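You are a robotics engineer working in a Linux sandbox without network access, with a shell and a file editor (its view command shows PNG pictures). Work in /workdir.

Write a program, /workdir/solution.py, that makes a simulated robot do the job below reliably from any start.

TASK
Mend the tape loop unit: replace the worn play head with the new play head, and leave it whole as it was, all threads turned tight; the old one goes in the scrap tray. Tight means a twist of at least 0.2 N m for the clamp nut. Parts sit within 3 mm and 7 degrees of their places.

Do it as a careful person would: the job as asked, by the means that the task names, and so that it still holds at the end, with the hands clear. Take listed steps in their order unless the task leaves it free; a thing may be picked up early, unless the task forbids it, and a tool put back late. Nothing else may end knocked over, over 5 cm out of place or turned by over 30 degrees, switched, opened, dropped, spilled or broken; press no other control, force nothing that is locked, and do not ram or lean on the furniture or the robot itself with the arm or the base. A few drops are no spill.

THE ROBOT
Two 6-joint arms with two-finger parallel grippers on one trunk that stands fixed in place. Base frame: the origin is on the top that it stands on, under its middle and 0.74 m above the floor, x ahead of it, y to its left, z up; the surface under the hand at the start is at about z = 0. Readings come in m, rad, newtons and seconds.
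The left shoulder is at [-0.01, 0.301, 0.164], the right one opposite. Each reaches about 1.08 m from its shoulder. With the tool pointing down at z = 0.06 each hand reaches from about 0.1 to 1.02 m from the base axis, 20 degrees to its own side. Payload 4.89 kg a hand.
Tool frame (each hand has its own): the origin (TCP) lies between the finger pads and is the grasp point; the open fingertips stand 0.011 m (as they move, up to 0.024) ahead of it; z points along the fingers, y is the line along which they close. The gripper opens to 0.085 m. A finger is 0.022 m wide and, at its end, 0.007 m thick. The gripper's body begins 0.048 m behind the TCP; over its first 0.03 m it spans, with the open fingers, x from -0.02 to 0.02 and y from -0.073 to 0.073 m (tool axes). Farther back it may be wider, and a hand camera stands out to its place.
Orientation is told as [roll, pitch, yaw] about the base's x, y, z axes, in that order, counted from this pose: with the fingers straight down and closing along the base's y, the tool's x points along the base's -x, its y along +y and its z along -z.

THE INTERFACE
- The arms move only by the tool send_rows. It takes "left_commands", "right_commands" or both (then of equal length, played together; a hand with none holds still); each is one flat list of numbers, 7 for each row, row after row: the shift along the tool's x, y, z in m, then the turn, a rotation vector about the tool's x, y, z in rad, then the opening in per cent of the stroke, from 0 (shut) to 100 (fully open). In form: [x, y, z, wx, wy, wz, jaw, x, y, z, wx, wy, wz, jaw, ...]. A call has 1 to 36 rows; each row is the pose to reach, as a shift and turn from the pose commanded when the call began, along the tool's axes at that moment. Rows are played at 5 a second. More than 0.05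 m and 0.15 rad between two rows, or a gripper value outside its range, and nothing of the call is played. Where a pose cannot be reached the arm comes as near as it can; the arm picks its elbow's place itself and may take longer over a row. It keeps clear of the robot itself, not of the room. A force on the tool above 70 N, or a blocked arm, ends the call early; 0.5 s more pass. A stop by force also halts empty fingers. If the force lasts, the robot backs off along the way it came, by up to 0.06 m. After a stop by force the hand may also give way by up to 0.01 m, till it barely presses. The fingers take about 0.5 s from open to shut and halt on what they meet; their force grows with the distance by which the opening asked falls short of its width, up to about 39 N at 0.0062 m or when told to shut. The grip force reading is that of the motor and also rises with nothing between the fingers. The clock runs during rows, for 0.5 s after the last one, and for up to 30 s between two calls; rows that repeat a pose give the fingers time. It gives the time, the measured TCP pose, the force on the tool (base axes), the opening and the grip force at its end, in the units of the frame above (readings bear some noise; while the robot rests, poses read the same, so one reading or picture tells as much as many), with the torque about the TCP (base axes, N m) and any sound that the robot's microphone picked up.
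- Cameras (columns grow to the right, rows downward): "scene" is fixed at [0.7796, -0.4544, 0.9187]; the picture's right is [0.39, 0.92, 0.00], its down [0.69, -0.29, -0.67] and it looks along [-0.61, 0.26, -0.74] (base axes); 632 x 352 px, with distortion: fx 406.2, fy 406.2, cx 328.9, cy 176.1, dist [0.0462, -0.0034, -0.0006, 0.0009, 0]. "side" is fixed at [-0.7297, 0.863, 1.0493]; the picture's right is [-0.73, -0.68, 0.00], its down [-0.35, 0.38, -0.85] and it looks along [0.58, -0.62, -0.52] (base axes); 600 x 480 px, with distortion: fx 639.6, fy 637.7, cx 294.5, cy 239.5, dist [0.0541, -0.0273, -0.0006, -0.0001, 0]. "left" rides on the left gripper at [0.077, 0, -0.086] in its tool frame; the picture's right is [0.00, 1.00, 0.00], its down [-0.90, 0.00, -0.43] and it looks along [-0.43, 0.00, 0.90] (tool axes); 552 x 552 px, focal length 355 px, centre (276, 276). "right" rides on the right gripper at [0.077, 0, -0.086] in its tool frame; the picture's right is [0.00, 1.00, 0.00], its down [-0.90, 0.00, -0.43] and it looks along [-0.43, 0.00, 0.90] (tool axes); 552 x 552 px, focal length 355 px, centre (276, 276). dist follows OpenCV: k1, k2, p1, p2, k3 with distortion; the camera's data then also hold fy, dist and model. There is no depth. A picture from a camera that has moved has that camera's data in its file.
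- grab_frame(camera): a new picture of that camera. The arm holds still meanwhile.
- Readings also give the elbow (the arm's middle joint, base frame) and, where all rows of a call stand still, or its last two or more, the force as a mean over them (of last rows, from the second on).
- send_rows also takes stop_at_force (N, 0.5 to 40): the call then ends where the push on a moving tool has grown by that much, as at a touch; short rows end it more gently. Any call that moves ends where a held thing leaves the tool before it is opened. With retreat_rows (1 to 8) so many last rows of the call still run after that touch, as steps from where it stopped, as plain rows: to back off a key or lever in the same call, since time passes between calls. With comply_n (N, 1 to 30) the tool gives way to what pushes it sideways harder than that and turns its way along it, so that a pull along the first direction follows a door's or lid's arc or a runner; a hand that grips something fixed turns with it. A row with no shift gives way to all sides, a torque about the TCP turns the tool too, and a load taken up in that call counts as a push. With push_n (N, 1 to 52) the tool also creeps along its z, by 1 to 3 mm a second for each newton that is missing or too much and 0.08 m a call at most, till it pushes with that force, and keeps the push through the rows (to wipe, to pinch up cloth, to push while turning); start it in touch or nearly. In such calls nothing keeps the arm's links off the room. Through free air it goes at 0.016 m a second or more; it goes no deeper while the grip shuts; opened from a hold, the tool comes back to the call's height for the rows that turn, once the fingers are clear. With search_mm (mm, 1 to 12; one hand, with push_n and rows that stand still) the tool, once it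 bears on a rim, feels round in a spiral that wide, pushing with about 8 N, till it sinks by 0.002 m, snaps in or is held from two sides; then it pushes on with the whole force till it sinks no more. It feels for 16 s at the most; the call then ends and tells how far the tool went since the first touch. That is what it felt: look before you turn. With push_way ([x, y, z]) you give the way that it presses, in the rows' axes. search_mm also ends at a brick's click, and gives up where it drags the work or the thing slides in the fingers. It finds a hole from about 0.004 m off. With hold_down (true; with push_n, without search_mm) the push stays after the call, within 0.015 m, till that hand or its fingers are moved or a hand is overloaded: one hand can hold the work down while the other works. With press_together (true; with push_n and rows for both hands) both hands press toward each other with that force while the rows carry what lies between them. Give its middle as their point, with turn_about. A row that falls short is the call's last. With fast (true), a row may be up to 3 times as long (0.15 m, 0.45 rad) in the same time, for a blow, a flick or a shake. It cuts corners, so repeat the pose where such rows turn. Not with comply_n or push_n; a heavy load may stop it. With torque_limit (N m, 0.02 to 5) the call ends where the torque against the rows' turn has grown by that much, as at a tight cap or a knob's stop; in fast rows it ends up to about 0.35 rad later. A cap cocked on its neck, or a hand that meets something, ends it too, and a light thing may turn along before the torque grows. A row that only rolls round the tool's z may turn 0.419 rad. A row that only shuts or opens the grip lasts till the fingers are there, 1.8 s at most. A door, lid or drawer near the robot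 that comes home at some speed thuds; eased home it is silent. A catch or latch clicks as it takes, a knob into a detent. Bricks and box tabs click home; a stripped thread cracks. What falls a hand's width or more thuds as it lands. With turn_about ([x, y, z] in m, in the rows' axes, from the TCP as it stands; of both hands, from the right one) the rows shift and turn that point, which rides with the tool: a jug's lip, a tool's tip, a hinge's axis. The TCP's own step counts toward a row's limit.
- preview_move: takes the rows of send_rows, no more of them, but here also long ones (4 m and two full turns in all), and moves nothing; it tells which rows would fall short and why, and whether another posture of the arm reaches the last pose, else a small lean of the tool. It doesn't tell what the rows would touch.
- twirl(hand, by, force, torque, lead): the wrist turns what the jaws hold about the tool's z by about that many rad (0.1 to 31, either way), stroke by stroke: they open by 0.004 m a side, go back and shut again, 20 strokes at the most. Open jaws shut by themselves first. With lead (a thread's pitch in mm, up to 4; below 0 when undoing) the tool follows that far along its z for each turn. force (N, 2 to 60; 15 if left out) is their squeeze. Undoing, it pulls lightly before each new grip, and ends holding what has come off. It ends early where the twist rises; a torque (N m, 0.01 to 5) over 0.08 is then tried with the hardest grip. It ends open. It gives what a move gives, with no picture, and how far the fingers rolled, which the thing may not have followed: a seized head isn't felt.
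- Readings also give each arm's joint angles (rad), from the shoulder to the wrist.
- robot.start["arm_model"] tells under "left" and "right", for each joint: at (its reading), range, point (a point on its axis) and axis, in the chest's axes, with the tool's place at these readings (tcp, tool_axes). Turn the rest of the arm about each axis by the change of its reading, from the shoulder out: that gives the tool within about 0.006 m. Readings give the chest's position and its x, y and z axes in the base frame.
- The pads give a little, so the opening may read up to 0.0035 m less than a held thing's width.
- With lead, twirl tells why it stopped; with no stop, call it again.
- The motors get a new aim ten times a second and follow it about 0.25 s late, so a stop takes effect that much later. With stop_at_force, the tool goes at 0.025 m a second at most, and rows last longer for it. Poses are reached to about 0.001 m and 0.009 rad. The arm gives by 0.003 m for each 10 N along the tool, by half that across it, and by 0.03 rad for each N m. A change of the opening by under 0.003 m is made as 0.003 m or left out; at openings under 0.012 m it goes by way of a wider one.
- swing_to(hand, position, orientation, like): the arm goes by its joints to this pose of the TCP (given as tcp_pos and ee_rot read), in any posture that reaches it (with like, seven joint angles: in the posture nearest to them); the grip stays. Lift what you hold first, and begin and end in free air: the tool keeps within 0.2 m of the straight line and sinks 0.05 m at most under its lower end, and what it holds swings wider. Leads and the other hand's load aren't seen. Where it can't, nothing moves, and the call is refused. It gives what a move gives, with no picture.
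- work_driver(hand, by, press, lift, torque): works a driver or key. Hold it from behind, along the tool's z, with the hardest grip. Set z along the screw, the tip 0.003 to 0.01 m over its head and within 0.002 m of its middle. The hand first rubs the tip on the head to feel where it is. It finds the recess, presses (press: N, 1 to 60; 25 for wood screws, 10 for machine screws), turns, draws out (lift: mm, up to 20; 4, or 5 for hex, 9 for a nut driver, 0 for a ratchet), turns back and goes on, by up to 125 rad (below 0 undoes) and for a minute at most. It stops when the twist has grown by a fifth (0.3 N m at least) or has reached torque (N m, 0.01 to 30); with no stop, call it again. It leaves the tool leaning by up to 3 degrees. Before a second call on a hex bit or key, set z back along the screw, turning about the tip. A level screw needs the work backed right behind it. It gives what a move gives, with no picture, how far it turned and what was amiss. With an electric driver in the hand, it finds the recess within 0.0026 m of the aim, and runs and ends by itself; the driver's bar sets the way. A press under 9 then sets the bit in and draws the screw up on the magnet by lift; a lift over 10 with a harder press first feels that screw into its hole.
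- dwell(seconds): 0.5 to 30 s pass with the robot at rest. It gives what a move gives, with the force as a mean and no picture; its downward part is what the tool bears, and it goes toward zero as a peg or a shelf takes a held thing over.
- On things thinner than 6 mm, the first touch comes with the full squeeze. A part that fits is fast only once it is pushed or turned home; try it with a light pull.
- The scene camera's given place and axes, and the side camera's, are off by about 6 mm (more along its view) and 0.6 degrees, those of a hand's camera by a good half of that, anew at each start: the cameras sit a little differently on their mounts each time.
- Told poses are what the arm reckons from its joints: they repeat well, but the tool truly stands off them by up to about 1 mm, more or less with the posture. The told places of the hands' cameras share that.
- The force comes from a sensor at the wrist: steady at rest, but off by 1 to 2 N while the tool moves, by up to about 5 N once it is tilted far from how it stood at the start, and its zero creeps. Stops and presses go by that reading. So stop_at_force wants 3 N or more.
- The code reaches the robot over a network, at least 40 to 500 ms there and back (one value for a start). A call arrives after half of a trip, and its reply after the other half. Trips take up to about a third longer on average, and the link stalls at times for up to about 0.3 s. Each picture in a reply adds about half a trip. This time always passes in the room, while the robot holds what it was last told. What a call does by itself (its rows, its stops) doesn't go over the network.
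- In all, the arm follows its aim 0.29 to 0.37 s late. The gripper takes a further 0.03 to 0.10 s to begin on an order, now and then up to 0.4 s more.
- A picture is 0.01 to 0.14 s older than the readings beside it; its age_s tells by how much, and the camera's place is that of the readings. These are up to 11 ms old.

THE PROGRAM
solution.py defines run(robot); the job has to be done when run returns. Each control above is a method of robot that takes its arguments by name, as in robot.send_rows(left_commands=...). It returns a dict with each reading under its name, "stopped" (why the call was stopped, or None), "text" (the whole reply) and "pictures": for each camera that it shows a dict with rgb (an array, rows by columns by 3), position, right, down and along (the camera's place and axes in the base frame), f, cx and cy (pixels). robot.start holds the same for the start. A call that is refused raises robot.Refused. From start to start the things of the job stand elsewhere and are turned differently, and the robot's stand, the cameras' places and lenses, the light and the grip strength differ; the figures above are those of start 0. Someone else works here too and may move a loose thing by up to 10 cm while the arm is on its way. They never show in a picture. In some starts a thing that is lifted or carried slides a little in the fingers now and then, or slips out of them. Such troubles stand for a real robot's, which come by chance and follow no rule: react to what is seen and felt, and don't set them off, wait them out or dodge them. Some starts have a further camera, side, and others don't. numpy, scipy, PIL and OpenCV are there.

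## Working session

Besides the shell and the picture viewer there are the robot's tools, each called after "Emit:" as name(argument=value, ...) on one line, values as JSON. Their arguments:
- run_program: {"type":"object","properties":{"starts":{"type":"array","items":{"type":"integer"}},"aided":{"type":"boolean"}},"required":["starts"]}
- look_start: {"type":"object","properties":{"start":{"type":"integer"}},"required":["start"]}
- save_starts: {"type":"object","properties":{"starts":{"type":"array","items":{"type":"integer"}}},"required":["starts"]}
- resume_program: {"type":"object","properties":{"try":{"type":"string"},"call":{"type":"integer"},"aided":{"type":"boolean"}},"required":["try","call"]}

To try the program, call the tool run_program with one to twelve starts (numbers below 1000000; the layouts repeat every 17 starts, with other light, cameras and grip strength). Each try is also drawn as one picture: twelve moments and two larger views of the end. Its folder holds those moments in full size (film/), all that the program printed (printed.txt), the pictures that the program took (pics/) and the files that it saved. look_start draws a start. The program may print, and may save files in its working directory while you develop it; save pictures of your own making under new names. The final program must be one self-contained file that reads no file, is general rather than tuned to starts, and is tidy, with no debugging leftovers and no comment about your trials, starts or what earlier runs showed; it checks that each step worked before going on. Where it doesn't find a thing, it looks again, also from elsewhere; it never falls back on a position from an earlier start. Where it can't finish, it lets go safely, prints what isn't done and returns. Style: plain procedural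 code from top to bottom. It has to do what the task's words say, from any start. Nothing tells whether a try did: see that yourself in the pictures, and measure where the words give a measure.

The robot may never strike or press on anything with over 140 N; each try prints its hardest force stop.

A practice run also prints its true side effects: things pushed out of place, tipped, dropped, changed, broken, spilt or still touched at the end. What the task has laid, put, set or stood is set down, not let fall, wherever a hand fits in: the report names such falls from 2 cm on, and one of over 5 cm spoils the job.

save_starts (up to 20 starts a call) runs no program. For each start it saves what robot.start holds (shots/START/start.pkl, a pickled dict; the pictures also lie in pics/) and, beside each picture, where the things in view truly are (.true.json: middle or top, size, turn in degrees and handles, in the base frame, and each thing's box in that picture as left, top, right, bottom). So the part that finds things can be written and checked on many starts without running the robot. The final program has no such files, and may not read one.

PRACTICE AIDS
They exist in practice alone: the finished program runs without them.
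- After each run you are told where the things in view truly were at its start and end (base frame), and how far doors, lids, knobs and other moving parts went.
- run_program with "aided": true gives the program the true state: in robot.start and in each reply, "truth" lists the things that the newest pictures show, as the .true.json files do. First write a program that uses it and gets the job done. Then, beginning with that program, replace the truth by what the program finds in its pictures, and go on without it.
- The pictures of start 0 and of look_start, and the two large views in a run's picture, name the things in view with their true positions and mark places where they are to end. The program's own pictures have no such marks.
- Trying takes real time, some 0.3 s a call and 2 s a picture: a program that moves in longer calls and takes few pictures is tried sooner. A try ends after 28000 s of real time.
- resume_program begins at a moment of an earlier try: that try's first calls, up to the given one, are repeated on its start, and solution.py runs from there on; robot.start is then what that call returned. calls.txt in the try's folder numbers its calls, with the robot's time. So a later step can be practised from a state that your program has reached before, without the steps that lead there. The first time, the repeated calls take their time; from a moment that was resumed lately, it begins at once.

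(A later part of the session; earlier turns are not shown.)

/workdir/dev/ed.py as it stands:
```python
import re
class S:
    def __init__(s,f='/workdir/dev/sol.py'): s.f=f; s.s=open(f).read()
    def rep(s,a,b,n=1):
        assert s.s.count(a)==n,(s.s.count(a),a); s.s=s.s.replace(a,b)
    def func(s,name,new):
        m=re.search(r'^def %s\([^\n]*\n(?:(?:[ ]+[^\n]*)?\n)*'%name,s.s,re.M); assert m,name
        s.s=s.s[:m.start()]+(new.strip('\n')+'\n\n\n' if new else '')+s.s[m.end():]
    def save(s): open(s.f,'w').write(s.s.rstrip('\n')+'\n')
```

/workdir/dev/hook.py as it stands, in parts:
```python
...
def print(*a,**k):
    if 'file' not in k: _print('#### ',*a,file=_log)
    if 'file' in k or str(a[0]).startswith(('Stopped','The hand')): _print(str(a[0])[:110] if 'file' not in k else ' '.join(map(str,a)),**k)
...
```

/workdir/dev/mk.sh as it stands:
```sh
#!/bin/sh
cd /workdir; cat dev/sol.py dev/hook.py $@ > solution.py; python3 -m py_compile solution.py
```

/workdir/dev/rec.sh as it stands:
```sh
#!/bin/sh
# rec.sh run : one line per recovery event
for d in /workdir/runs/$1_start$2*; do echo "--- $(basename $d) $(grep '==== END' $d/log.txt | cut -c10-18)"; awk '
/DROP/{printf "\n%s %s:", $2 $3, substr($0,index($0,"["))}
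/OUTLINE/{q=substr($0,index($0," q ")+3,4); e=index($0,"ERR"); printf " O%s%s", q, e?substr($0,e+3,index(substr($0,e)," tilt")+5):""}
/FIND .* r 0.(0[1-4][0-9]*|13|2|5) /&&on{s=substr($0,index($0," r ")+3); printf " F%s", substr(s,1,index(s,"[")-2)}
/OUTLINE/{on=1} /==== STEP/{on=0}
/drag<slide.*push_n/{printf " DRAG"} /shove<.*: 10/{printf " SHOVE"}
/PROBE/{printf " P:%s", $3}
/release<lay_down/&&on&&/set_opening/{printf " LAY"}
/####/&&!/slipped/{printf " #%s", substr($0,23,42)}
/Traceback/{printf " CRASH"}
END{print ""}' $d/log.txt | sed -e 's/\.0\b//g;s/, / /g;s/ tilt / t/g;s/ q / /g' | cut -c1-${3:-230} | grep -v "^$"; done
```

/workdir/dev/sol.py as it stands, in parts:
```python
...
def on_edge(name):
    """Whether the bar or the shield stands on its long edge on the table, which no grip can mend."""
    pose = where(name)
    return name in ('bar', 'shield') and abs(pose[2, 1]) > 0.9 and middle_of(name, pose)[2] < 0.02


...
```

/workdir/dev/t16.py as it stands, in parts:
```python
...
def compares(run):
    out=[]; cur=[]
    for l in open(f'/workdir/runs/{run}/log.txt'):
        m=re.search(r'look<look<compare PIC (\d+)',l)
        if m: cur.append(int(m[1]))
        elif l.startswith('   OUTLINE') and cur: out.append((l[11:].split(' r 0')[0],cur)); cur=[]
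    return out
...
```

```bash
cd /workdir; grep -c DROP runs/048_*/log.txt | tr '\n' ' '; sh dev/rec.sh 048 "" 260
```

```text
runs/048_start241/log.txt:7 runs/048_start242/log.txt:8 runs/048_start243/log.txt:5 runs/048_start244/log.txt:3 runs/048_start245/log.txt:5 runs/048_start246/log.txt:7 runs/048_start247/log.txt:5 runs/048_start248/log.txt:4 runs/048_start249/log.txt:3 runs/048_start250/log.txt:5 --- 048_start241 t 1883.0 
coverat [-42 38 213]: O4.36 [3 -2 13] t90  F0.049 0.97 cover on its side DRAG F0.13 0.93 cover on its side P:False/t0
rightnut [69 52 141]: O4.27 F0.019 0.93 nut P:False/t0
wornhead [214 89 115]: O2.17 F0.019 0.55 head
barat [-158 108 112]: O2.52 [-0 -1 -0] t5 3 F0.046 0.59 bar P:False/t5 O2.09
rightnut [71 85 124]: O0.10 O0.13 F0.02 0.92 nut P:False/t0
leftnut [-87 96 124]: O2.13 F0.019 0.77 nut P:False/t0
coverat [-227 169 153]: O2.35 [1 -3 4] t0 2 F0.049 0.65 cover P:False/t0
--- 048_start242 t 2428.9 
newhead [-269 138 72]: O2.13 [0 -2 4] t90  F0.019 0.67 head on its side F0.13 0.92 head on its side F0.13 0.98 head P:False/t0
leftnut [-30 55 133]: O4.42 [-0 0 -1] t0 3 F0.019 0.97 nut P:False/t0
rightnut [78 29 174]: O2.69 [-27 -159 -9] t0 3 F0.019 0.61 nut SHOVE O2.37 [-27 -191 -10] t0 3 F0.019 0.96 nut P:False/t0
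barat [-42 21 172]: O5.25 [0 -0 3] t166 F0.046 0.67 bar DRAG O4.89 [0 -2 6] t180 F0.046 0.88 bar P:False/t180
newhead [-194 156 64]: O1.94 [2 0 0] t0 2 F0.019 0.89 head P:False/t0
shieldat [-0 45 147]: O2.48 [-8 -1 -2] t0 3 F0.032 0.81 shield P:False/t0
leftnut [-32 53 137]: O4.72 [1 -1 -1] t0 3 F0.019 0.96 nut P:True/t0 P:True/t180 P:False/t0
coverat [-270 365 326]: O0.70 [12 -8 12] t0 2 F0.02 0.50 cover F0.049 0.90 cover P:False/t0
--- 048_start243 t 1880.0 
wornhead [169 111 135]: O1.78 F0.019 0.49 head on its side
newhead [-149 62 161]: O2.15 [2 -0 6] t90  F0.019 0.70 head on its side F0.13 0.98 head P:True/t180 F0.13 0.85 head on its back F0.13 0.98 head P:False/t0
shieldat [0 -0 147]: O5.60 [0 1 2] t157 F0.032 0.40 shield SHOVE O4.55 F0.032 0.24 shield F0.13 0.81 shield P:True/t180 P:False/t0
barat [-300 63 105]: O2.18 [-1 -0 2] t0 3 F0.046 0.99 bar P:False/t0
rightnut [78 44 148]: O1.60 [-65 -143 -1] t0 3 F0.019 0.98 nut P:False/t0
--- 048_start244 t 1348.8 
coverat [-252 61 178]: O2.83 [7 -3 18] t90  F0.049 0.94 cover on its side P:False/t0
rightnut [68 54 139]: O3.91 [-41 -141 -1] t0 3 F0.019 0.96 nut P:False/t0 O-0 [-94 -141 32] t0 3 O0.14 [-211 214 -71] t0 2 F0.02 0.97 nut P:False/t0
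coverat [-435 161 99]: O0.70 [-5 4 1] t0 2 F0.02 0.21 cover upside down F0.049 0.88 cover P:False/t0
--- 048_start245 t 1745.7 
shieldat [0 66 135]: O5.63 F0.032 0.87 shield P:False/t0
shieldat [0 33 146]: O4.62 F0.032 0.72 shield SHOVE O4.50 F0.032 0.00 shield F0.13 0.94 shield P:False/t0
leftnut [-55 94 123]: O2.23 [2 -0 4] t180 F0.019 0.57 nut DRAG F0.13 0.81 nut P:True/t180 P:True/t0 P:True/t180 P:False/t0
coverat [-393 246 80]:
FAILED    DROP FAILED: # the cover did not go into its seat.
--- 048_start246 t 2310.4 
coverat [-0 0 165]: O-0 [-1 -41 55] t0 5 O-0 [-12 -104 44] t0 4
rightnut [75 47 162]: O2.20 F0.019 0.58 nut O2.39 F0.019 0.14 nut F0.13 0.80 nut P:True/t180 P:False/t0
wornhead [42 22 156]: O0.68 F0.019 0.00 head F0.2 0.74 head F0.13 0.51 head on its back O-0 O1.07 F0.019 0.00 head
newhead [-56 49 162]: O3.68 [-1 -1 0] t90  F0.019 0.62 head on its back F0.13 0.69 head on its back F0.13 0.98 head P:True/t180 F0.13 0.61 head on its back F0.13 0.81 head on its side F0.13 0.98 head P:False/t0
shieldat [-0 43 147]: O1.99 F0.032 0.00 shield # the fingers did not close on the shield. O1.31 F0.032 0.69 shield P:False/t0
barat [180 203 40]: O0.75 [-8 5 2] t0 3 F0.02 0.99 bar P:False/t0
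coverat [-326 177 99]: O1.57 [10 -6 11] t0 2 F0.049 0.68 cover P:False/t0
--- 048_start247 t 2966.6 
coverat [-152 118 186]: O2.86 [6 2 3] t101 F0.049 0.53 cover on its side F0.13 0.69 cover on its side P:False/t0
rightnut [78 44 154]: O2.05 [-25 -163 -5] t0 3 F0.019 0.27 nut DRAG O2.13 [-26 -164 -4] t0 3 F0.019 0.00 nut DRAG O2.64 [-27 -165 -5] t0 2 F0.019 0.22 nut DRAG O3.41 [-26 -166 -7] t0 2 F0.019 0.20 nut F0.13 0.81 nut P:True/t180 P:False/t0
newhead [-302 173 73]: O1.95 [-2 0 -1] t0 2 F0.019 0.99 head P:False/t0
leftnut [-77 38 166]: O1.76 F0.019 0.64 nut O1.73 F0.019 0.56 nut SHOVE O1.85 F0.019 0.73 nut SHOVE O2.09 F0.019 0.75 nut SHOVE O2.28 F0.019 0.76 nut SHOVE O2.33 F0.019 0.73 nut DRAG O2.86 F0.019 0.74 nut # the fingers did not close on the left nut O2.77 F0.01
coverat [-158 76 179]: O2.89 [4 4 7] t94  F0.049 0.37 cover on its side O2.86 [2 3 6] t180 F0.049 0.25 cover on its side O3.31 [2 1 8] t180 F0.049 0.36 cover on its side F0.13 0.86 cover upside down P:False/t0
--- 048_start248 t 1554.9 
coverat [-68 18 213]: O5.26 [1 -1 3] t90  F0.049 0.68 cover on its side P:False/t0
rightnut [73 33 174]: O1.83 [-90 -133 -4] t0 3 F0.019 0.00 nut DRAG O-0 [159 -591 -72] t0 2 O2.53 [-90 -146 -9] t0 2 F0.019 0.00 nut F0.13 0.80 nut P:True/t180 P:False/t0
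newhead [-208 73 77]: O1.76 [-1 2 1] t0 2 F0.019 0.88 head P:False/t0
barat [-253 54 113]: O2.59 [-0 -3 2] t0 3 F0.046 1.00 bar P:False/t0
--- 048_start249 t 1826.9 
coverat [-98 56 190]: O4.26 [4 0 12] t8 5 F0.049 0.67 cover P:False/t0
barat [-180 81 122]: O3.53 [2 -1 0] t0 4 F0.046 0.99 bar P:False/t0
shieldat [0 55 141]: O2.93 F0.032 0.00 shield F0.13 0.00 shield O1.21 [5 2 -3] t90  F0.032 0.13 shield F0.13 0.00 shield O1.20 [3 0 -5] t90  F0.032 0.14 shield F0.13 0.00 shield O1.20 [2 0 -4] t90  F0.032 0.14 shield F0.13 0.00 shield O1.22 [2 1 -2] t90  F0.03
--- 048_start250 t 2090.1 
coverat [-0 0 188]: O-0 [-14 -88 60] t0 5 O-0 [-2 64 51] t0 4
shieldat [0 33 147]: O5.26 [-0 -1 2] t156 F0.032 0.54 shield SHOVE O4.44 F0.032 0.44 shield F0.13 0.92 shield P:True/t180 P:False/t0
newhead [-137 77 162]: O2.05 [-0 -1 4] t90  F0.019 0.66 head on its back # a move ended early: out of reach. F0.13 0.98 head P:True/t180 # a move ended early: out of reach. F0.13 0.75 head on its back F0.13 0.98 head P:False/t0
barat [-260 129 105]: O2.36 [1 -4 3] t180 F0.046 0.97 bar P:False/t180
rightnut [89 42 159]: O1.72 [-28 -170 -0] t0 3 F0.019 0.96 nut P:False/t0
```

```bash
cd /workdir; awk '/DROP shield/{on=1} on' runs/048_start249/log.txt | grep -v "PIC\|survey\|compare<\|look_at\|line_up\|rise<" | cut -c1-190 | head -60
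```

```text
   DROP shield at [0.0, 55.0, 141.0]
382 t622 travel<bring_over<lay_down 11  [252.4, 34.0, 122.8] [0.0, -1.55] F [-1.0, 0.1, 0.3] T 0.03 w 37.1 IH [1.0, -36.0, 16.0] y-2 t90 
383 t623 travel<bring_over<lay_down 1  [252.4, 33.9, 122.8] [0.0, -1.55] F [-0.9, 0.2, 0.2] T 0.03 w 0.0 IH [1.0, -36.0, 16.0] y-2 t90 
####  Trying again, as the shield slipped out of the fingers.
   OUTLINE shield r 0.2 q 2.93 [216.0, 35.0, 86.0] tilt 70  3.9s
   FIND shield r 0.032 q 0.00 shield [0.0, 0.0, 0.0] -0.0 ERR [-216.0, -35.0] 1.0 tilt 90 0.1s
418 preview:  row 29 (row 29: the arm would meet the robot's body; short by 0.009 m an
419 preview:  row 29 (row 29: the arm would meet the robot's body; short by 0.009 m an
420 preview:  row 29 (row 29: the arm would meet the robot's body; short by 0.009 m an
422 t683 travel<go_over<approach 28  [217.3, 27.3, 167.0] [0.79, 1.58] F [0.0, -0.7, 0.5] T -0.03 w 84.8  
424 t687 move<grasp<grasp 10 {'stop_at_force': 6} [216.6, 27.0, 122.4] [0.79, 1.59] F [0.2, -0.4, 0.6] T -0.02 w 36.8  stopped in row 10 (left hand): the force on the tool changed by as much
425 t688 set_opening<grasp<grasp 1  [216.3, 27.8, 122.5] [0.79, 1.59] F [0.2, -0.8, 0.3] T -0.03 w 10.9  
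426 t691 move<take<approach 9 {'stop_at_force': 12} [215.9, 27.6, 147.4] [0.79, 1.59] F [0.3, -0.8, -0.7] T -0.06 w 10.9 IH [0.0, -0.0, -1.0] y38 t89 
429 t703 travel<bring_over<lay_down 36  [466.9, 223.9, 103.8] [0.79, 0.35] F [-1.3, -0.7, 0.7] T -0.01 w 10.9 IH [2.0, 0.0, 0.0] y-36 t89 
430 t706 travel<bring_over<lay_down 11  [538.7, 279.1, 78.6] [0.8, 0.0] F [-1.5, -1.5, 0.8] T -0.12 w 10.9 IH [1.0, 1.0, -1.0] y-9 t88 
432 t710 move<lower_onto<lay_down 18 {'stop_at_force': 4} [538.4, 280.4, 50.0] [0.8, -0.01] F [-0.8, 0.0, 0.9] T -0.01 w 10.9 IH [2.0, -0.0, -1.0] y21 t89 stopped in row 12 (left hand): the 
433 t712 set_opening<release<release 1  [538.3, 280.3, 50.0] [0.79, -0.0] F [-1.5, -0.8, 0.9] T -0.07 w 25.0  
   FIND shield r 0.13 q 0.00 shield [0.0, 0.0, 0.0] -0.0 ERR [-544.0, -280.0] 1.0 tilt 90 0.3s
   OUTLINE shield r 0.2 q 1.21 [549.0, 282.0, 12.0] tilt 12 ERR [5.0, 2.0, -3.0] tilt 90 2.3s
   FIND shield r 0.032 q 0.13 shield [545.0, 288.0, 0.0] -0.9 ERR [1.0, 8.0] 0.1 tilt 90 0.1s
475 t767 travel<go_over<approach 12  [549.1, 281.2, 75.9] [0.0, 0.01] F [-0.2, 0.1, 0.0] T 0.02 w 84.8  
477 t771 move<grasp<grasp 10 {'stop_at_force': 6} [549.2, 281.8, 26.4] [-0.0, 0.02] F [0.5, 0.4, 1.3] T 0.05 w 48.6  
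478 t772 set_opening<grasp<grasp 1  [549.3, 281.8, 26.8] [-0.0, 0.02] F [-2.0, 1.2, 6.6] T -0.01 w 10.2  
479 t774 move<take<approach 9 {'stop_at_force': 12} [548.8, 281.7, 51.2] [0.0, 0.02] F [0.0, 0.4, -0.5] T 0.03 w 10.2 IH [5.0, -1.0, -3.0] y1 t92 
482 t779 travel<bring_over<lay_down 4  [546.6, 280.0, 56.8] [0.09, -0.0] F [0.2, 0.1, -0.4] T 0.02 w 10.2 IH [6.0, -0.0, -3.0] y0 t92 
484 t783 move<lower_onto<lay_down 18 {'stop_at_force': 4} [546.4, 279.8, 30.8] [0.08, 0.0] F [0.0, -0.2, 0.5] T 0.04 w 10.2 IH [5.0, 0.0, -3.0] y0 t92 stopped in row 12 (left hand): the forc
   !!MOVED head shield [0.54, 0.28, 0.019] 180.0 92 -> [0.542, 0.28, 0.015] 179.0 90
485 t784 set_opening<release<release 1  [546.4, 279.7, 30.8] [0.08, 0.0] F [-0.2, -0.3, -0.4] T 0.03 w 24.0  
   FIND shield r 0.13 q 0.00 shield [0.0, 0.0, 0.0] -0.0 ERR [-542.0, -280.0] 1.0 tilt 90 0.3s
   OUTLINE shield r 0.2 q 1.20 [545.0, 280.0, 10.0] tilt 7 ERR [3.0, 0.0, -5.0] tilt 90 2.4s
   FIND shield r 0.032 q 0.14 shield [542.8, 287.0, 0.0] 179.3 ERR [0.8, 7.0] 0.3 tilt 90 0.1s
527 t839 travel<go_over<approach 12  [545.0, 280.1, 75.8] [0.0, -0.02] F [0.0, 0.0, -0.2] T 0.04 w 85.1  
529 t843 move<grasp<grasp 10 {'stop_at_force': 6} [545.6, 280.0, 26.1] [0.0, -0.01] F [-0.1, -0.5, 0.1] T 0.02 w 47.4  
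530 t844 set_opening<grasp<grasp 1  [545.6, 279.9, 26.6] [0.0, -0.01] F [-1.2, -0.6, 4.2] T 0.03 w 10.2  
531 t847 move<take<approach 9 {'stop_at_force': 12} [545.0, 280.0, 51.0] [0.0, -0.01] F [0.4, -0.3, -0.2] T 0.03 w 10.2 IH [3.0, -0.0, -5.0] y2 t92 
534 t851 travel<bring_over<lay_down 4  [546.5, 280.4, 58.5] [0.06, 0.0] F [-0.1, -0.5, -0.4] T 0.03 w 10.2 IH [3.0, -0.0, -5.0] y-27 t92 
536 t855 move<lower_onto<lay_down 18 {'stop_at_force': 4} [547.5, 280.1, 28.8] [0.06, 0.0] F [-0.9, -0.3, 2.1] T 0.03 w 10.2 IH [3.0, -0.0, -5.0] y-0 t92 stopped in row 13 (left hand): the f
537 t856 set_opening<release<release 1  [546.9, 279.2, 28.8] [0.06, 0.0] F [0.0, -0.3, -0.4] T 0.02 w 24.0  
   FIND shield r 0.13 q 0.00 shield [0.0, 0.0, 0.0] -0.0 ERR [-544.0, -280.0] 0.0 tilt 90 0.3s
   OUTLINE shield r 0.2 q 1.20 [546.0, 280.0, 11.0] tilt 10 ERR [2.0, 0.0, -4.0] tilt 90 2.3s
   FIND shield r 0.032 q 0.14 shield [545.1, 287.2, 0.0] 179.7 ERR [1.1, 7.2] -0.3 tilt 90 0.1s
579 t912 travel<go_over<approach 12  [545.6, 280.2, 76.0] [-0.0, -0.02] F [-0.3, -0.2, 0.3] T 0.03 w 84.8  
581 t916 move<grasp<grasp 11 {'stop_at_force': 6} [546.1, 280.4, 26.2] [0.0, -0.02] F [0.0, -0.5, 0.4] T 0.04 w 48.0  
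582 t917 set_opening<grasp<grasp 1  [546.0, 280.4, 26.7] [-0.0, -0.02] F [0.0, -0.4, 0.1] T 0.02 w 10.2  
583 t920 move<take<approach 9 {'stop_at_force': 12} [545.5, 280.1, 51.2] [0.0, -0.02] F [0.0, 0.6, -0.9] T 0.01 w 10.2 IH [1.0, -0.0, -3.0] y1 t92 
586 t924 travel<bring_over<lay_down 4  [547.0, 279.6, 56.9] [0.09, -0.0] F [-0.1, -0.3, -0.3] T 0.02 w 10.2 IH [2.0, -1.0, -3.0] y0 t92 
588 t928 move<lower_onto<lay_down 18 {'stop_at_force': 4} [547.0, 280.0, 30.8] [0.09, 0.0] F [0.2, 0.0, 0.7] T 0.0 w 10.2 IH [2.0, 0.0, -4.0] y-0 t92 stopped in row 12 (left hand): the force
   !!MOVED head shield [0.544, 0.28, 0.019] -180.0 92 -> [0.545, 0.278, 0.015] -178.0 90
589 t929 set_opening<release<release 1  [546.1, 280.8, 30.9] [0.09, 0.0] F [0.5, 0.3, -0.2] T 0.02 w 24.0  
   FIND shield r 0.13 q 0.00 shield [0.0, 0.0, 0.0] -0.0 ERR [-545.0, -278.0] -2.0 tilt 90 0.3s
   OUTLINE shield r 0.2 q 1.22 [547.0, 279.0, 13.0] tilt 25 ERR [2.0, 1.0, -2.0] tilt 90 2.3s
   FIND shield r 0.032 q 0.13 shield [546.6, 284.9, 0.0] -178.1 ERR [1.6, 6.9] -0.1 tilt 90 0.1s
631 t984 travel<go_over<approach 12  [547.2, 278.9, 87.6] [-0.0, -0.0] F [0.8, 0.2, 0.2] T 0.04 w 85.1  
633 t989 move<grasp<grasp 13 {'stop_at_force': 6} [547.4, 279.3, 26.2] [-0.0, -0.0] F [0.1, -0.4, -0.4] T 0.03 w 51.2  
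634 t990 set_opening<grasp<grasp 1  [547.6, 279.3, 26.6] [0.0, -0.0] F [1.2, -0.4, -0.7] T 0.02 w 10.2  
635 t992 move<take<approach 9 {'stop_at_force': 12} [547.6, 279.8, 51.5] [0.0, -0.0] F [0.0, -0.2, -0.8] T 0.01 w 10.2 IH [1.0, 0.0, -1.0] y-3 t91 
638 t997 travel<bring_over<lay_down 4  [545.8, 280.5, 55.4] [0.06, -0.0] F [-0.2, -0.4, -1.5] T 0.03 w 10.2 IH [2.0, -1.0, -2.0] y37 t92 
640 t1001 move<lower_onto<lay_down 18 {'stop_at_force': 4} [546.2, 279.9, 29.6] [0.06, -0.0] F [0.2, 0.1, 1.3] T 0.02 w 10.2 IH [1.0, 0.0, -2.0] y25 t92 stopped in row 11 (left hand): the fo
   !!MOVED head shield [0.544, 0.28, 0.018] 180.0 92 -> [0.544, 0.278, 0.015] 179.0 90
641 t1002 set_opening<release<release 1  [546.2, 279.9, 29.5] [0.06, -0.0] F [-0.3, 0.1, 0.0] T 0.03 w 24.0  
```

```bash
cd /workdir; grep -B4 "####.*out of reach" runs/048_start250/log.txt runs/046_start234/log.txt | cut -d/ -f3- | cut -c1-250; echo; awk '/DROP left nut/{on=1} /STEP refit cover/{on=0} on' runs/048_start247/log.txt | grep -v "PIC\|survey\|compare<\|look_at\|line_up\|rise<\|preview\|wind_back\|turn_nut\|set_opening<shove\|move<shove<slide_clear 1 " | cut -c1-170 | head -70
```

```text
log.txt-547 t1122 move<rise<take 4  [313.3, 340.8, 47.2] [0.79, 1.09] F [2.8, -0.4, -0.4] T -0.13 w 18.2 IH [0.0, 0.0, 1.0] y-0 t90 
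log.txt-549 t1132 travel<bring_over<lay_down 36  [582.3, 354.8, 59.2] [-0.64, 2.96] F [-2.1, -2.3, -2.1] T -0.18 w 18.2 IH [1.0, 0.0, 1.0] y0 t172 
log.txt-550 t1134 travel<bring_over<lay_down 5  [621.3, 342.6, 48.3] [-0.78, 3.11] F [-1.6, -2.1, -2.1] T -0.15 w 18.2 IH [1.0, 0.0, 1.0] y1 t178 
log.txt-551 t1136 move<line_up<lower_onto 2  [621.3, 342.7, 48.4] [-0.78, 3.11] F [-1.6, -2.1, -2.4] T -0.15 w 18.2 IH [1.0, 1.0, 1.0] y1 t178 left hand out of reach, approached as far as the arm can: row 1 (row 1: joint 6 at its end (1 is at the sho
log.txt:####  Trying again, as a move ended early: out of reach.
--
log.txt-582 t1204 move<rise<take 3  [635.7, 339.3, 43.8] [0.87, 0.01] F [-1.5, -2.4, -3.1] T -0.2 w 22.1 IH [-0.0, -0.0, 0.0] y-1 t180 
log.txt-584 t1214 travel<bring_over<lay_down 36  [520.1, 378.3, 121.4] [-0.32, 2.39] F [-1.5, -0.9, -1.6] T -0.08 w 22.1 IH [-0.0, 0.0, -0.0] y-1 t112 
log.txt-585 t1218 travel<bring_over<lay_down 16  [630.1, 341.9, 44.6] [-0.7, 3.12] F [-0.8, -2.2, -2.0] T -0.13 w 22.1 IH [0.0, -0.0, -0.0] y-5 t90 
log.txt-586 t1219 move<line_up<lower_onto 2  [630.1, 341.9, 44.7] [-0.7, 3.12] F [-1.0, -2.0, -2.0] T -0.13 w 22.1 IH [0.0, -0.0, -0.0] y-4 t90 left hand out of reach, approached as far as the arm can: row 1 (row 1: joint 6 at its end (1 is at the sh
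log.txt:####  Trying again, as a move ended early: out of reach.
--
log.txt-531 look<look<confirm PIC 97
log.txt-   FIND tray r 0.11 q 0.50 tray [227.5, -217.1, 0.0] 20.1 ERR [-7.5, -3.1] -0.9 tilt 0 0.1s
log.txt-532 t1035 move<line_up<lower_onto 2  [196.8, -228.5, 97.9] [-0.78, 0.36] F [0.9, -0.4, -1.2] T 0.16 w 18.1 IH [0.0, -0.0, -0.0] y1 t95 
log.txt-533 t1040 move<lower_onto<scrap_worn_head 32 {'stop_at_force': 4} [196.0, -229.0, 30.9] [-0.78, 0.36] F [0.9, -0.4, -0.5] T 0.18 w 18.1 IH [-1.0, 0.0, -1.0] y1 t95 left hand out of reach, approached as far as the arm can: row 24 (row 24: the 
log.txt:####  Trying again, as a move ended early: out of reach.

   DROP left nut at [-77.0, 38.0, 166.0]
879 t1647 travel<bring_over<fit_in 12  [218.4, 79.3, 173.9] [0.0, -0.01] F [-0.4, -1.1, -0.1] T -0.02 w 32.8 IH [-5.0, 1.0, 73.0] y0 t167 
880 t1649 travel<bring_over<fit_in 1  [218.4, 79.3, 173.9] [0.0, -0.01] F [-0.5, -1.2, 0.3] T -0.03 w 0.0 IH [-5.0, 1.0, 73.0] y0 t167 
####  Trying again, as the left nut slipped out of the fingers.
   OUTLINE left nut r 0.2 q 1.76 [223.0, 79.0, 83.0] tilt 69  3.1s
   FIND left nut r 0.019 q 0.64 nut [223.8, 79.1, 72.0] 87.9 ERR [0.8, -0.9] -12.1 tilt 167 0.0s
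916 t1710 travel<go_over<approach 16  [232.3, 81.8, 174.3] [-0.62, -2.83] F [-0.5, 2.7, 0.3] T 0.22 w 84.8  
   FIND left nut r 0.008 q 0.43 nut [222.3, 78.9, 72.0] 87.9 ERR [-0.7, -1.1] -12.1 tilt 167 0.0s
   OUTLINE left nut r 0.2 q 1.73 [223.0, 79.0, 83.0] tilt 71  3.0s
   FIND left nut r 0.019 q 0.56 nut [223.9, 79.0, 72.0] 93.8 ERR [0.9, -1.0] -6.2 tilt 167 0.0s
953 t1776 travel<shove<slide_clear 14  [218.2, 107.4, 177.6] [-0.0, -3.01] F [-0.5, -1.3, 0.0] T -0.03 w 84.8  
955 t1783 move<shove<slide_clear 20 {'stop_at_force': 4} [218.5, 107.2, 102.2] [0.0, -3.01] F [-1.2, -1.0, 0.8] T -0.01 w 0.0  
956 t1785 move<shove<slide_clear 8 {'stop_at_force': 10} [223.6, 70.4, 102.7] [0.0, -3.0] F [0.0, 0.7, 3.5] T -0.03 w 0.0  
   OUTLINE left nut r 0.2 q 1.85 [229.0, 49.0, 84.0] tilt 75  3.0s
   FIND left nut r 0.019 q 0.73 nut [229.2, 50.1, 72.0] 89.0 ERR [0.2, -0.9] -13.0 tilt 168 0.0s
994 t1856 travel<shove<slide_clear 14  [222.7, 79.6, 178.0] [-0.0, -3.0] F [-0.5, -1.3, -0.2] T -0.02 w 85.2  
996 t1862 move<shove<slide_clear 20 {'stop_at_force': 4} [223.2, 79.6, 102.1] [-0.0, -3.0] F [-0.8, -1.2, 0.5] T -0.02 w 0.0  
   !!MOVED nut [[0.229, 0.051, 0.081], [0.215, -0.077, 0.124]] -> [0.233, 0.023, 0.081] 169
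997 t1865 move<shove<slide_clear 8 {'stop_at_force': 10} [228.0, 42.1, 102.7] [-0.0, -3.0] F [0.0, 0.0, 2.0] T -0.03 w 0.0  
   OUTLINE left nut r 0.2 q 2.09 [232.0, 21.0, 83.0] tilt 65  3.1s
   FIND left nut r 0.019 q 0.75 nut [233.3, 21.6, 72.0] 91.9 ERR [0.3, -1.4] -11.1 tilt 169 0.0s
1035 t1936 travel<shove<slide_clear 14  [227.2, 50.8, 177.9] [0.0, -3.0] F [-0.7, -1.4, -0.1] T -0.03 w 84.8  
1037 t1942 move<shove<slide_clear 20 {'stop_at_force': 4} [227.6, 51.3, 102.2] [0.0, -3.0] F [-1.3, -1.4, 0.5] T -0.03 w 0.0  
   !!MOVED nut [[0.233, 0.023, 0.081], [0.215, -0.077, 0.124]] -> [0.237, -0.004, 0.081] 169
1038 t1945 move<shove<slide_clear 8 {'stop_at_force': 10} [232.7, 13.3, 102.8] [0.0, -3.0] F [-1.8, 1.4, 3.9] T -0.05 w 0.0  
   OUTLINE left nut r 0.2 q 2.28 [237.0, -6.0, 78.0] tilt 2  3.3s
   FIND left nut r 0.019 q 0.76 nut [237.5, -5.5, 72.0] -65.9 ERR [0.5, -1.5] 7.1 tilt 169 0.0s
1076 t2016 travel<shove<slide_clear 14  [229.5, 25.5, 178.2] [0.0, -3.01] F [-1.0, -1.5, -0.1] T -0.02 w 85.2  
1078 t2023 move<shove<slide_clear 20 {'stop_at_force': 4} [229.6, 25.2, 101.9] [0.0, -3.01] F [-1.1, -1.0, 0.5] T -0.02 w 0.0  
   !!MOVED nut [[0.237, -0.004, 0.081], [0.215, -0.077, 0.124]] -> [0.241, -0.031, 0.081] 168
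1079 t2026 move<shove<slide_clear 8 {'stop_at_force': 10} [234.4, -12.2, 102.9] [0.0, -3.01] F [-1.0, 0.3, 2.9] T -0.01 w 0.0  
   OUTLINE left nut r 0.2 q 2.33 [241.0, -31.0, 84.0] tilt 67  3.3s
   FIND left nut r 0.019 q 0.73 nut [241.2, -31.9, 72.0] 98.7 ERR [0.2, -0.9] -9.3 tilt 169 0.0s
1117 t2099 travel<drag<slide_clear 14  [240.9, -32.4, 178.1] [0.0, -2.99] F [-0.9, -1.7, 0.4] T -0.01 w 85.2  
1118 t2101 set_opening<drag<slide_clear 1  [240.9, -32.3, 178.0] [0.0, -2.99] F [-0.9, -1.5, 0.4] T -0.02 w 0.0  
1119 t2106 move<drag<slide_clear 30 {'stop_at_force': 4} [241.5, -32.2, 112.5] [0.0, -2.99] F [-0.7, -1.0, 1.0] T -0.02 w 0.0  stopped in row 24 (left hand): the force on
   !!MOVED nut [[0.241, -0.031, 0.081], [0.215, -0.077, 0.124]] -> [0.251, -0.097, 0.079] 180
1120 t2112 drag<slide_clear<approach 16 {'push_n': 5, 'push_way': [-0.0, -0.0, 0.9999999999999999], 'stop_at_force': 15} [254.7, -130.7, 102.3] [0.0, -2.99] F [-0.8, -0.8
   OUTLINE left nut r 0.2 q 2.86 [250.0, -98.0, 78.0] tilt 2  3.2s
   FIND left nut r 0.019 q 0.74 nut [250.6, -97.6, 72.0] 0.4 ERR [-0.4, -0.6] -19.6 tilt 180 0.0s
1157 t2181 travel<go_over<approach 16  [252.1, -97.5, 178.7] [0.35, -3.14] F [0.0, -3.3, -0.4] T 0.15 w 85.2  
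   FIND left nut r 0.008 q 0.83 nut [251.9, -98.4, 72.0] 0.4 ERR [0.9, -1.4] -19.6 tilt 180 0.0s
1160 t2186 move<grasp<grasp 15 {'stop_at_force': 6} [253.7, -98.7, 105.6] [0.35, -3.13] F [0.0, -2.7, 0.2] T 0.1 w 40.4  
1161 t2188 set_opening<grasp<grasp 1  [253.4, -98.8, 108.3] [0.35, -3.13] F [-1.2, -2.5, 6.0] T 0.12 w 14.8  
1162 t2190 set_opening<grasp<grasp 1  [253.5, -98.8, 108.2] [0.35, -3.13] F [0.0, -3.7, 0.1] T 0.13 w 41.2  
####  Trying again, as the fingers did not close on the left nut.
   OUTLINE left nut r 0.2 q 2.77 [250.0, -100.0, 78.0] tilt 2  3.3s
   FIND left nut r 0.019 q 0.71 nut [250.4, -99.1, 72.0] -81.6 ERR [-0.6, -0.1] -9.6 tilt 180 0.0s
1199 t2258 travel<go_over<approach 16  [258.9, -97.4, 174.1] [0.6, 0.15] F [-0.7, 2.0, 0.2] T 0.17 w 85.2  
   FIND left nut r 0.008 q 0.60 nut [251.0, -100.0, 72.0] -81.6 ERR [-0.0, -1.0] -9.6 tilt 180 0.0s
1202 t2264 move<grasp<grasp 15 {'stop_at_force': 6} [259.4, -98.6, 99.7] [0.6, 0.15] F [0.2, 2.0, 0.4] T 0.17 w 40.8  
1203 t2266 set_opening<grasp<grasp 1  [259.5, -98.6, 99.9] [0.6, 0.15] F [0.1, 1.5, 1.0] T 0.13 w 24.4  
1204 t2267 set_opening<take<approach 1  [259.5, -98.6, 99.9] [0.6, 0.15] F [0.0, 1.4, 0.5] T 0.11 w 24.4 IH [0.0, -0.0, -0.0] y0 t179 
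1207 t2281 travel<bring_over<lay_down 36  [291.9, 229.2, 60.7] [0.6, 0.09] F [-0.7, 1.5, -0.1] T 0.12 w 24.4 IH [-1.0, 1.0, 2.0] y0 t177 
1208 t2285 travel<bring_over<lay_down 17  [372.9, 325.3, 42.8] [0.6, 0.0] F [-1.4, 1.5, -0.5] T 0.13 w 24.4 IH [-1.0, -0.0, 1.0] y0 t177 
1210 t2289 move<lower_onto<lay_down 14 {'stop_at_force': 4} [373.0, 325.2, 29.5] [0.6, 0.0] F [-0.3, 2.0, 1.1] T 0.15 w 24.4 IH [-0.0, -0.0, 1.0] y0 t180 stopped in row 7
1211 t2290 set_opening<release<release 1  [373.0, 325.2, 29.4] [0.6, 0.0] F [-0.8, 2.0, 0.2] T 0.17 w 38.8  
1214 t2295 travel<go_over<approach 10  [365.0, 324.7, 76.6] [0.0, -0.79] F [0.1, -1.3, -0.1] T -0.02 w 84.8  
   FIND left nut r 0.11 q 0.83 nut [363.4, 325.8, 0.0] -90.0 ERR [-0.6, 0.8] -12.0 tilt 180 0.0s
1217 t2300 move<lies_upside_down<lies_upside_down 9 {'stop_at_force': 6} [363.6, 325.9, 34.2] [0.0, -0.79] F [-0.7, -1.0, 0.0] T -0.01 w 41.6  
1218 t2302 lies_upside_down<lies_upside_down<approach 1 {'stop_at_force': 20} [363.6, 325.9, 34.2] [0.0, -0.79] F [0.2, -1.3, -0.2] T -0.01 w 17.6  
1219 t2303 set_opening<lies_upside_down<lies_upside_down 1  [363.6, 325.9, 34.1] [0.0, -0.79] F [-0.3, -1.1, -0.3] T -0.01 w 41.6  
   PROBE nut True/t180
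1222 t2309 travel<go_over<approach 12  [374.7, 325.6, 86.6] [0.87, -0.0] F [-2.0, 4.2, 0.6] T 0.46 w 85.2  
1224 t2314 move<grasp<grasp 13 {'stop_at_force': 6} [375.0, 325.7, 25.8] [0.87, -0.0] F [-0.6, 4.4, 0.6] T 0.51 w 40.8  
1225 t2315 set_opening<grasp<grasp 1  [375.1, 325.6, 26.0] [0.87, -0.0] F [-0.2, 4.5, 0.9] T 0.52 w 24.4  
1226 t2317 set_opening<take<approach 1  [375.1, 325.6, 26.0] [0.87, -0.0] F [-0.7, 4.4, 0.5] T 0.5 w 24.4 IH [0.0, 0.0, -1.0] y0 t180 
1229 t2326 travel<bring_over<lay_down 20  [335.2, 350.2, 38.6] [-0.7, 1.57] F [-3.6, 1.0, 1.7] T -0.35 w 22.0 IH [27.0, -2.0, 4.0] y0 t0 stopped in row 20 (left hand): th
####  Trying again, as the left nut slipped out of the fingers.
   OUTLINE left nut r 0.2 q 2.00 [336.0, 351.0, 11.0] tilt 22 ERR [-1.0, -1.0, 4.0] tilt 0 2.3s
```

```bash
cd /workdir/dev; cp sol.py sol_048.py; python3 - <<'E'
from ed import S
s=S()
s.rep("""                    if not sure or 'head' in name:
""","""                    if not (sure or on_edge(name)) or 'head' in name:
""")
s.save()
from t16 import compares
print([(k,c[0]) for k,c in enumerate(compares('048_start249'))][:6])
E
python3 res2.py 048_249 2 "retry(remove,'shield')"
```

```text
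[(0, 'cover'), (1, 'bar'), (2, 'shield'), (3, 'shield'), (4, 'shield'), (5, 'shield')]
resume 048_start249 call 387 shield
```

Emit:
resume_program(try="048_start249", call=387, aided=true)

```text
start 249: the program ran to its end; ended at 889 s after 141 calls; force stops 0; side effects: none; picture: runs/049_start249/film.png
truly, at the start (base frame, m): tape loop unit middle [0.198, 0.034, 0.066], turned -89.0 degrees; new play head middle [0.29, 0.335, 0.011], turned 82.0 degrees; head cover middle [0.186, 0.033, 0.105], turned -89.0 degrees; echo scrap top [0.243, -0.311, 0.004], turned -115.0 degrees; echo leaflet middle [0.493, -0.051, 0.133], turned -107.0 degrees
truly, at the end (base frame, m): tape loop unit middle [0.198, 0.034, 0.066], turned -89.0 degrees; erase head middle [0.185, 0.069, 0.091], turned -89.0 degrees; record head middle [0.186, 0.033, 0.091], turned -89.0 degrees; new play head middle [0.365, 0.295, 0.015], turned 180.0 degrees; head shield middle [0.499, 0.25, 0.006], turned 135.0 degrees; clamp bar middle [0.334, 0.235, 0.005], turned 0.0 degrees; clamp nut middle [0.251, 0.112, 0.088], turned -115.0 degrees; clamp nut middle [0.254, -0.043, 0.088], turned -35.0 degrees; head cover middle [0.379, 0.425, 0.033], turned -180.0 degrees; worn play head middle [0.187, -0.003, 0.091], turned -89.0 degrees; echo scrap top [0.243, -0.311, 0.004], turned -115.0 degrees; purple mini plug middle [0.549, 0.507, 0.014], turned -90.0 degrees; purple mini lead middle [0.395, 0.507, 0.011]; spare head pad middle [0.229, 0.337, 0.006], turned -96.0 degrees; red mini plug middle [0.549, 0.539, 0.014], turned -90.0 degrees; echo leaflet middle [0.493, -0.051, 0.133], turned -107.0 degrees
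```

```bash
cd /workdir; grep -v "PIC\|survey\|compare<\|look_at\|line_up\|rise<\|preview" runs/049_start249/log.txt | cut -c1-170 | head -50
```

```text
388 t633 _run_code<_run_module_as_main 0 {'seconds': 0.5} [187.9, -13.6, 226.9] [0.1, 1.59] F [0.1, 0.3, -0.1] T 0.03 w 84.8  
==== STEP remove shield t 632.9
   OUTLINE shield r 0.2 q 2.97 [215.0, 34.0, 85.0] tilt 65  3.9s
   FIND shield r 0.032 q 0.00 shield [0.0, 0.0, 0.0] -0.0 ERR [-216.0, -35.0] 1.0 tilt 90 0.1s
423 t686 travel<shove<slide_clear 14  [214.6, 98.5, 177.5] [-0.0, 0.02] F [-0.1, 0.3, -0.3] T 0.04 w 84.8  
424 t687 set_opening<shove<slide_clear 1  [214.6, 98.6, 178.8] [-0.0, 0.02] F [-0.4, -0.5, 0.4] T 0.03 w 0.0  
425 t692 move<shove<slide_clear 20 {'stop_at_force': 4} [214.5, 98.5, 101.8] [-0.0, 0.02] F [-0.3, 0.3, 1.2] T 0.02 w 0.0  
   !!MOVED head shield [0.216, 0.035, 0.087] -91.0 90 -> [0.219, -0.09, 0.087] -89.0 90
426 t698 move<shove<slide_clear 26 {'stop_at_force': 10} [217.0, -29.5, 101.8] [-0.0, 0.02] F [-0.6, 0.3, -0.2] T 0.0 w 0.0  
427 t699 move<shove<slide_clear 1  [216.4, -25.9, 101.7] [-0.0, 0.02] F [0.1, -0.4, 0.1] T 0.02 w 0.0  
   OUTLINE shield r 0.2 q 2.29 [219.0, -90.0, 86.0] tilt 67  4.6s
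   FIND shield r 0.032 q 0.00 shield [0.0, 0.0, 0.0] -0.0 ERR [-219.0, 90.0] -1.0 tilt 90 0.3s
463 t754 travel<go_over<approach 4  [219.1, -123.3, 168.7] [0.35, -1.57] F [-0.7, 0.6, 0.8] T 0.02 w 85.1  
465 t757 move<grasp<take 10 {'stop_at_force': 6} [219.6, -122.6, 119.0] [0.35, -1.57] F [-0.8, -0.6, 0.7] T -0.02 w 37.1  
466 t758 set_opening<grasp<take 1  [219.6, -122.6, 119.0] [0.36, -1.58] F [-0.8, 0.0, 0.9] T 0.0 w 11.2  
467 t761 move<take<approach 9 {'stop_at_force': 12} [219.4, -122.8, 143.8] [0.36, -1.58] F [0.3, 0.3, -0.5] T 0.04 w 11.2 IH [1.0, -0.0, -1.0] y34 t91 
470 t774 travel<bring_over<lay_down 36  [285.7, 225.4, 125.2] [0.35, -0.28] F [-1.0, -0.7, -0.3] T -0.02 w 11.2 IH [1.0, 0.0, -1.0] y-26 t91 
471 t782 travel<bring_over<lay_down 36  [590.4, 327.9, 75.4] [0.36, 1.57] F [-0.7, -0.7, -0.6] T 0.04 w 10.9 IH [1.0, 1.0, -0.0] y2 t91 
473 t786 move<lower_onto<lay_down 18 {'stop_at_force': 4} [589.8, 327.2, 47.2] [0.36, 1.57] F [1.1, -0.2, 1.3] T -0.05 w 11.2 IH [1.0, 1.0, -0.0] y24 t91 stopped in row 1
474 t787 set_opening<release<lay_down 1  [589.8, 327.2, 47.2] [0.36, 1.57] F [0.7, -0.3, 0.8] T -0.03 w 25.6  
477 t794 travel<drag<slide_clear 6  [590.2, 294.8, 93.3] [-0.0, 1.57] F [-0.1, -0.3, 0.5] T 0.02 w 85.1  
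478 t795 set_opening<drag<slide_clear 1  [590.2, 294.8, 93.2] [-0.0, 1.57] F [0.0, 0.0, 0.3] T 0.02 w 0.0  
479 t799 move<drag<slide_clear 21 {'stop_at_force': 4} [590.4, 294.8, 53.4] [-0.0, 1.57] F [-0.9, 0.2, 1.0] T 0.04 w 0.0  stopped in row 16 (left hand): the force on the 
   !!MOVED head shield [0.589, 0.294, 0.015] 90.0 91 -> [0.601, 0.295, 0.006] 88.0 180
480 t802 drag<slide_clear<approach 7 {'push_n': 5, 'push_way': [0.002999995500002025, -0.0019999896666796834, 0.9999935000130417], 'stop_at_force': 15} [620.3, 295.5, 50.
   FIND shield r 0.13 q 0.94 shield [601.8, 294.8, 0.0] 88.4 ERR [0.8, -0.2] 0.4 tilt 180 0.2s
489 t816 travel<go_over<approach 20  [601.7, 294.8, 76.0] [0.0, -1.6] F [0.3, -0.1, 0.7] T 0.04 w 85.1  
   FIND shield r 0.11 q 0.81 shield [601.8, 292.9, 0.0] 88.6 ERR [0.8, -2.1] 0.6 tilt 180 0.1s
492 t821 move<lies_upside_down<lies_upside_down 16 {'stop_at_force': 3} [601.7, 293.0, 27.9] [0.0, -1.6] F [-0.1, -0.7, 0.0] T 0.02 w 0.0  
   PROBE shield True/t180
495 t829 travel<go_over<approach 28  [602.2, 312.0, 75.9] [0.87, 1.54] F [0.2, -1.1, -0.2] T -0.06 w 85.1  
497 t834 move<grasp<take 11 {'stop_at_force': 6} [602.4, 310.7, 25.6] [0.87, 1.54] F [0.7, -0.5, 0.7] T -0.11 w 45.1  
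498 t835 set_opening<grasp<take 1  [602.3, 310.8, 25.6] [0.87, 1.55] F [0.2, -1.0, 0.0] T -0.05 w 28.8  
499 t837 set_opening<take<approach 1  [602.4, 310.8, 25.6] [0.87, 1.55] F [0.3, -0.6, -0.2] T -0.04 w 28.8 IH [-1.0, 1.0, -2.0] y-1 t180 
502 t845 travel<bring_over<lay_down 16  [471.3, 280.8, 81.0] [-0.7, 0.78] F [0.6, 0.3, -0.3] T 0.05 w 28.8 IH [-1.0, 1.0, -2.0] y44 t90 
504 t849 move<lower_onto<lay_down 14 {'stop_at_force': 4} [471.6, 280.8, 64.9] [-0.7, 0.79] F [0.4, -0.6, 0.4] T 0.08 w 28.8 IH [-1.0, 1.0, -2.0] y28 t90 stopped in row 8
505 t850 set_opening<release<lay_down 1  [471.0, 281.3, 64.8] [-0.7, 0.78] F [0.3, -0.5, -0.3] T 0.07 w 42.9  
508 t856 travel<go_over<approach 16  [497.4, 307.3, 143.0] [0.87, 0.79] F [0.1, -1.1, 0.2] T -0.08 w 85.1  
510 t861 move<grasp<take 16 {'stop_at_force': 6} [497.4, 307.5, 64.2] [0.87, 0.79] F [0.0, -0.6, 0.3] T -0.07 w 45.1  
511 t862 set_opening<grasp<take 1  [497.4, 307.5, 64.2] [0.87, 0.79] F [0.0, -0.9, 0.2] T -0.11 w 28.8  
512 t864 set_opening<take<approach 1  [497.4, 307.5, 64.2] [0.87, 0.79] F [-0.2, -1.2, 0.1] T -0.1 w 28.8 IH [1.0, 1.0, 0.0] y-23 t90 
515 t871 travel<bring_over<lay_down 20  [488.7, 261.2, 37.6] [-0.7, -0.78] F [0.9, -0.4, -0.1] T -0.05 w 28.8 IH [0.0, -1.0, -0.0] y-0 t0 
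517 t874 move<lower_onto<lay_down 14 {'stop_at_force': 4} [489.0, 261.4, 25.4] [-0.7, -0.78] F [1.7, 0.4, 0.3] T -0.14 w 28.8 IH [0.0, -1.0, -1.0] y-0 t0 stopped in row 7
518 t876 set_opening<release<lay_down 1  [489.0, 261.4, 25.4] [-0.7, -0.78] F [1.2, 0.1, 0.1] T -0.11 w 43.2  
521 t880 travel<go_over<approach 8  [500.3, 250.1, 75.6] [0.01, -0.79] F [-0.4, 0.4, -0.1] T 0.0 w 85.1  
   FIND shield r 0.11 q 0.97 shield [500.2, 249.9, 0.0] 134.4 ERR [1.2, -0.1] -0.6 tilt 0 0.1s
524 t886 move<lies_upside_down<lies_upside_down 16 {'stop_at_force': 3} [500.6, 249.5, 35.3] [0.0, -0.8] F [0.8, -0.5, 0.3] T 0.01 w 0.0  stopped in row 16 (left hand): t
   PROBE shield False/t0
527 t889 travel<go_over<approach 4  [500.3, 250.0, 75.1] [0.0, -0.8] F [-0.1, 0.5, -0.4] T 0.04 w 85.1  
   FIND shield r 0.11 q 1.00 shield [499.9, 249.6, 0.0] 134.7 ERR [0.9, -0.4] -0.3 tilt 0 0.1s
```

```bash
cd /workdir && wc -l dev/sol.py dev/sol_030.py && (python3 -m pyflakes dev/sol.py || true) && awk 'length>120{print FILENAME": "FNR": "length}' dev/sol.py; grep -n "#" dev/sol.py | head -80; grep -n "open(\|import \|truth\|save\|imwrite" dev/sol.py
```

```text
  1713 dev/sol.py
  1592 dev/sol_030.py
  3305 total
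24:# ---------------------------------------------------------------- geometry
77:# ---------------------------------------------------------------- the sizes of the things
79:# Half length, half width and half height of the parts.
83:# Blocks that the hand must keep off: half length, half width, height, middle along x and y.
98:# The heights of the table, the tray's floor, the pad, the unit's deck and the window in the deck.
114:# The small parts wait on the window, right behind their seats.
118:# The height of the grasp point over a part's foot.
147:# ---------------------------------------------------------------- what the things look like
149:# A picture is read as tones: log brightness, log blue/red, log green/red. A kind of edge
150:# is two weightings of the step in tone from outside to inside; the better one counts.
215:# How a part lies in the level frame of these edges, if not upright, and after what turn they look the same.
221:# How far a fit may shift and turn a pose that is only being checked.
228:# ---------------------------------------------------------------- seeing
406:    # Darkening counts least, as it may be a shadow.
421:    # A long part has to rest on something on either side of its middle.
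463:    # A box looks the same after a half turn about any of its axes; the least turn is the likeliest.
470:# ---------------------------------------------------------------- where the things are
535:        # The unit has too many edges of its own for a wide search on it.
569:                # A head that has toppled lies with its top away from where it stood.
609:# ---------------------------------------------------------------- moving the hand
802:        # The arm can't bring its wrist close to its own foot.
873:# ---------------------------------------------------------------- looking round
959:        # Little has changed, so it may have fallen back to where it was.
1062:# ---------------------------------------------------------------- taking and laying down
1112:        # Slanted fingertips must overlap the part, and clear the table after its quarter turn too.
1278:        # The shut fingers sink into its open side.
1281:        # The fingertips pass round its narrow boss, whereas they halt at its rim or ride up over it.
1346:    # The fingers square the part to themselves and centre it between them.
1378:        # A hard squeeze flings a small part that slips, so hold no harder than carrying needs.
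1497:# ---------------------------------------------------------------- the steps of the job
1508:    # Any lower, the fingertips would rub on the bar.
1705:            # What has fallen may have shifted other things too.
7:from itertools import product
9:import cv2
10:import numpy as np
11:from scipy.spatial.transform import Rotation
python3.13: No module named pyflakes
```

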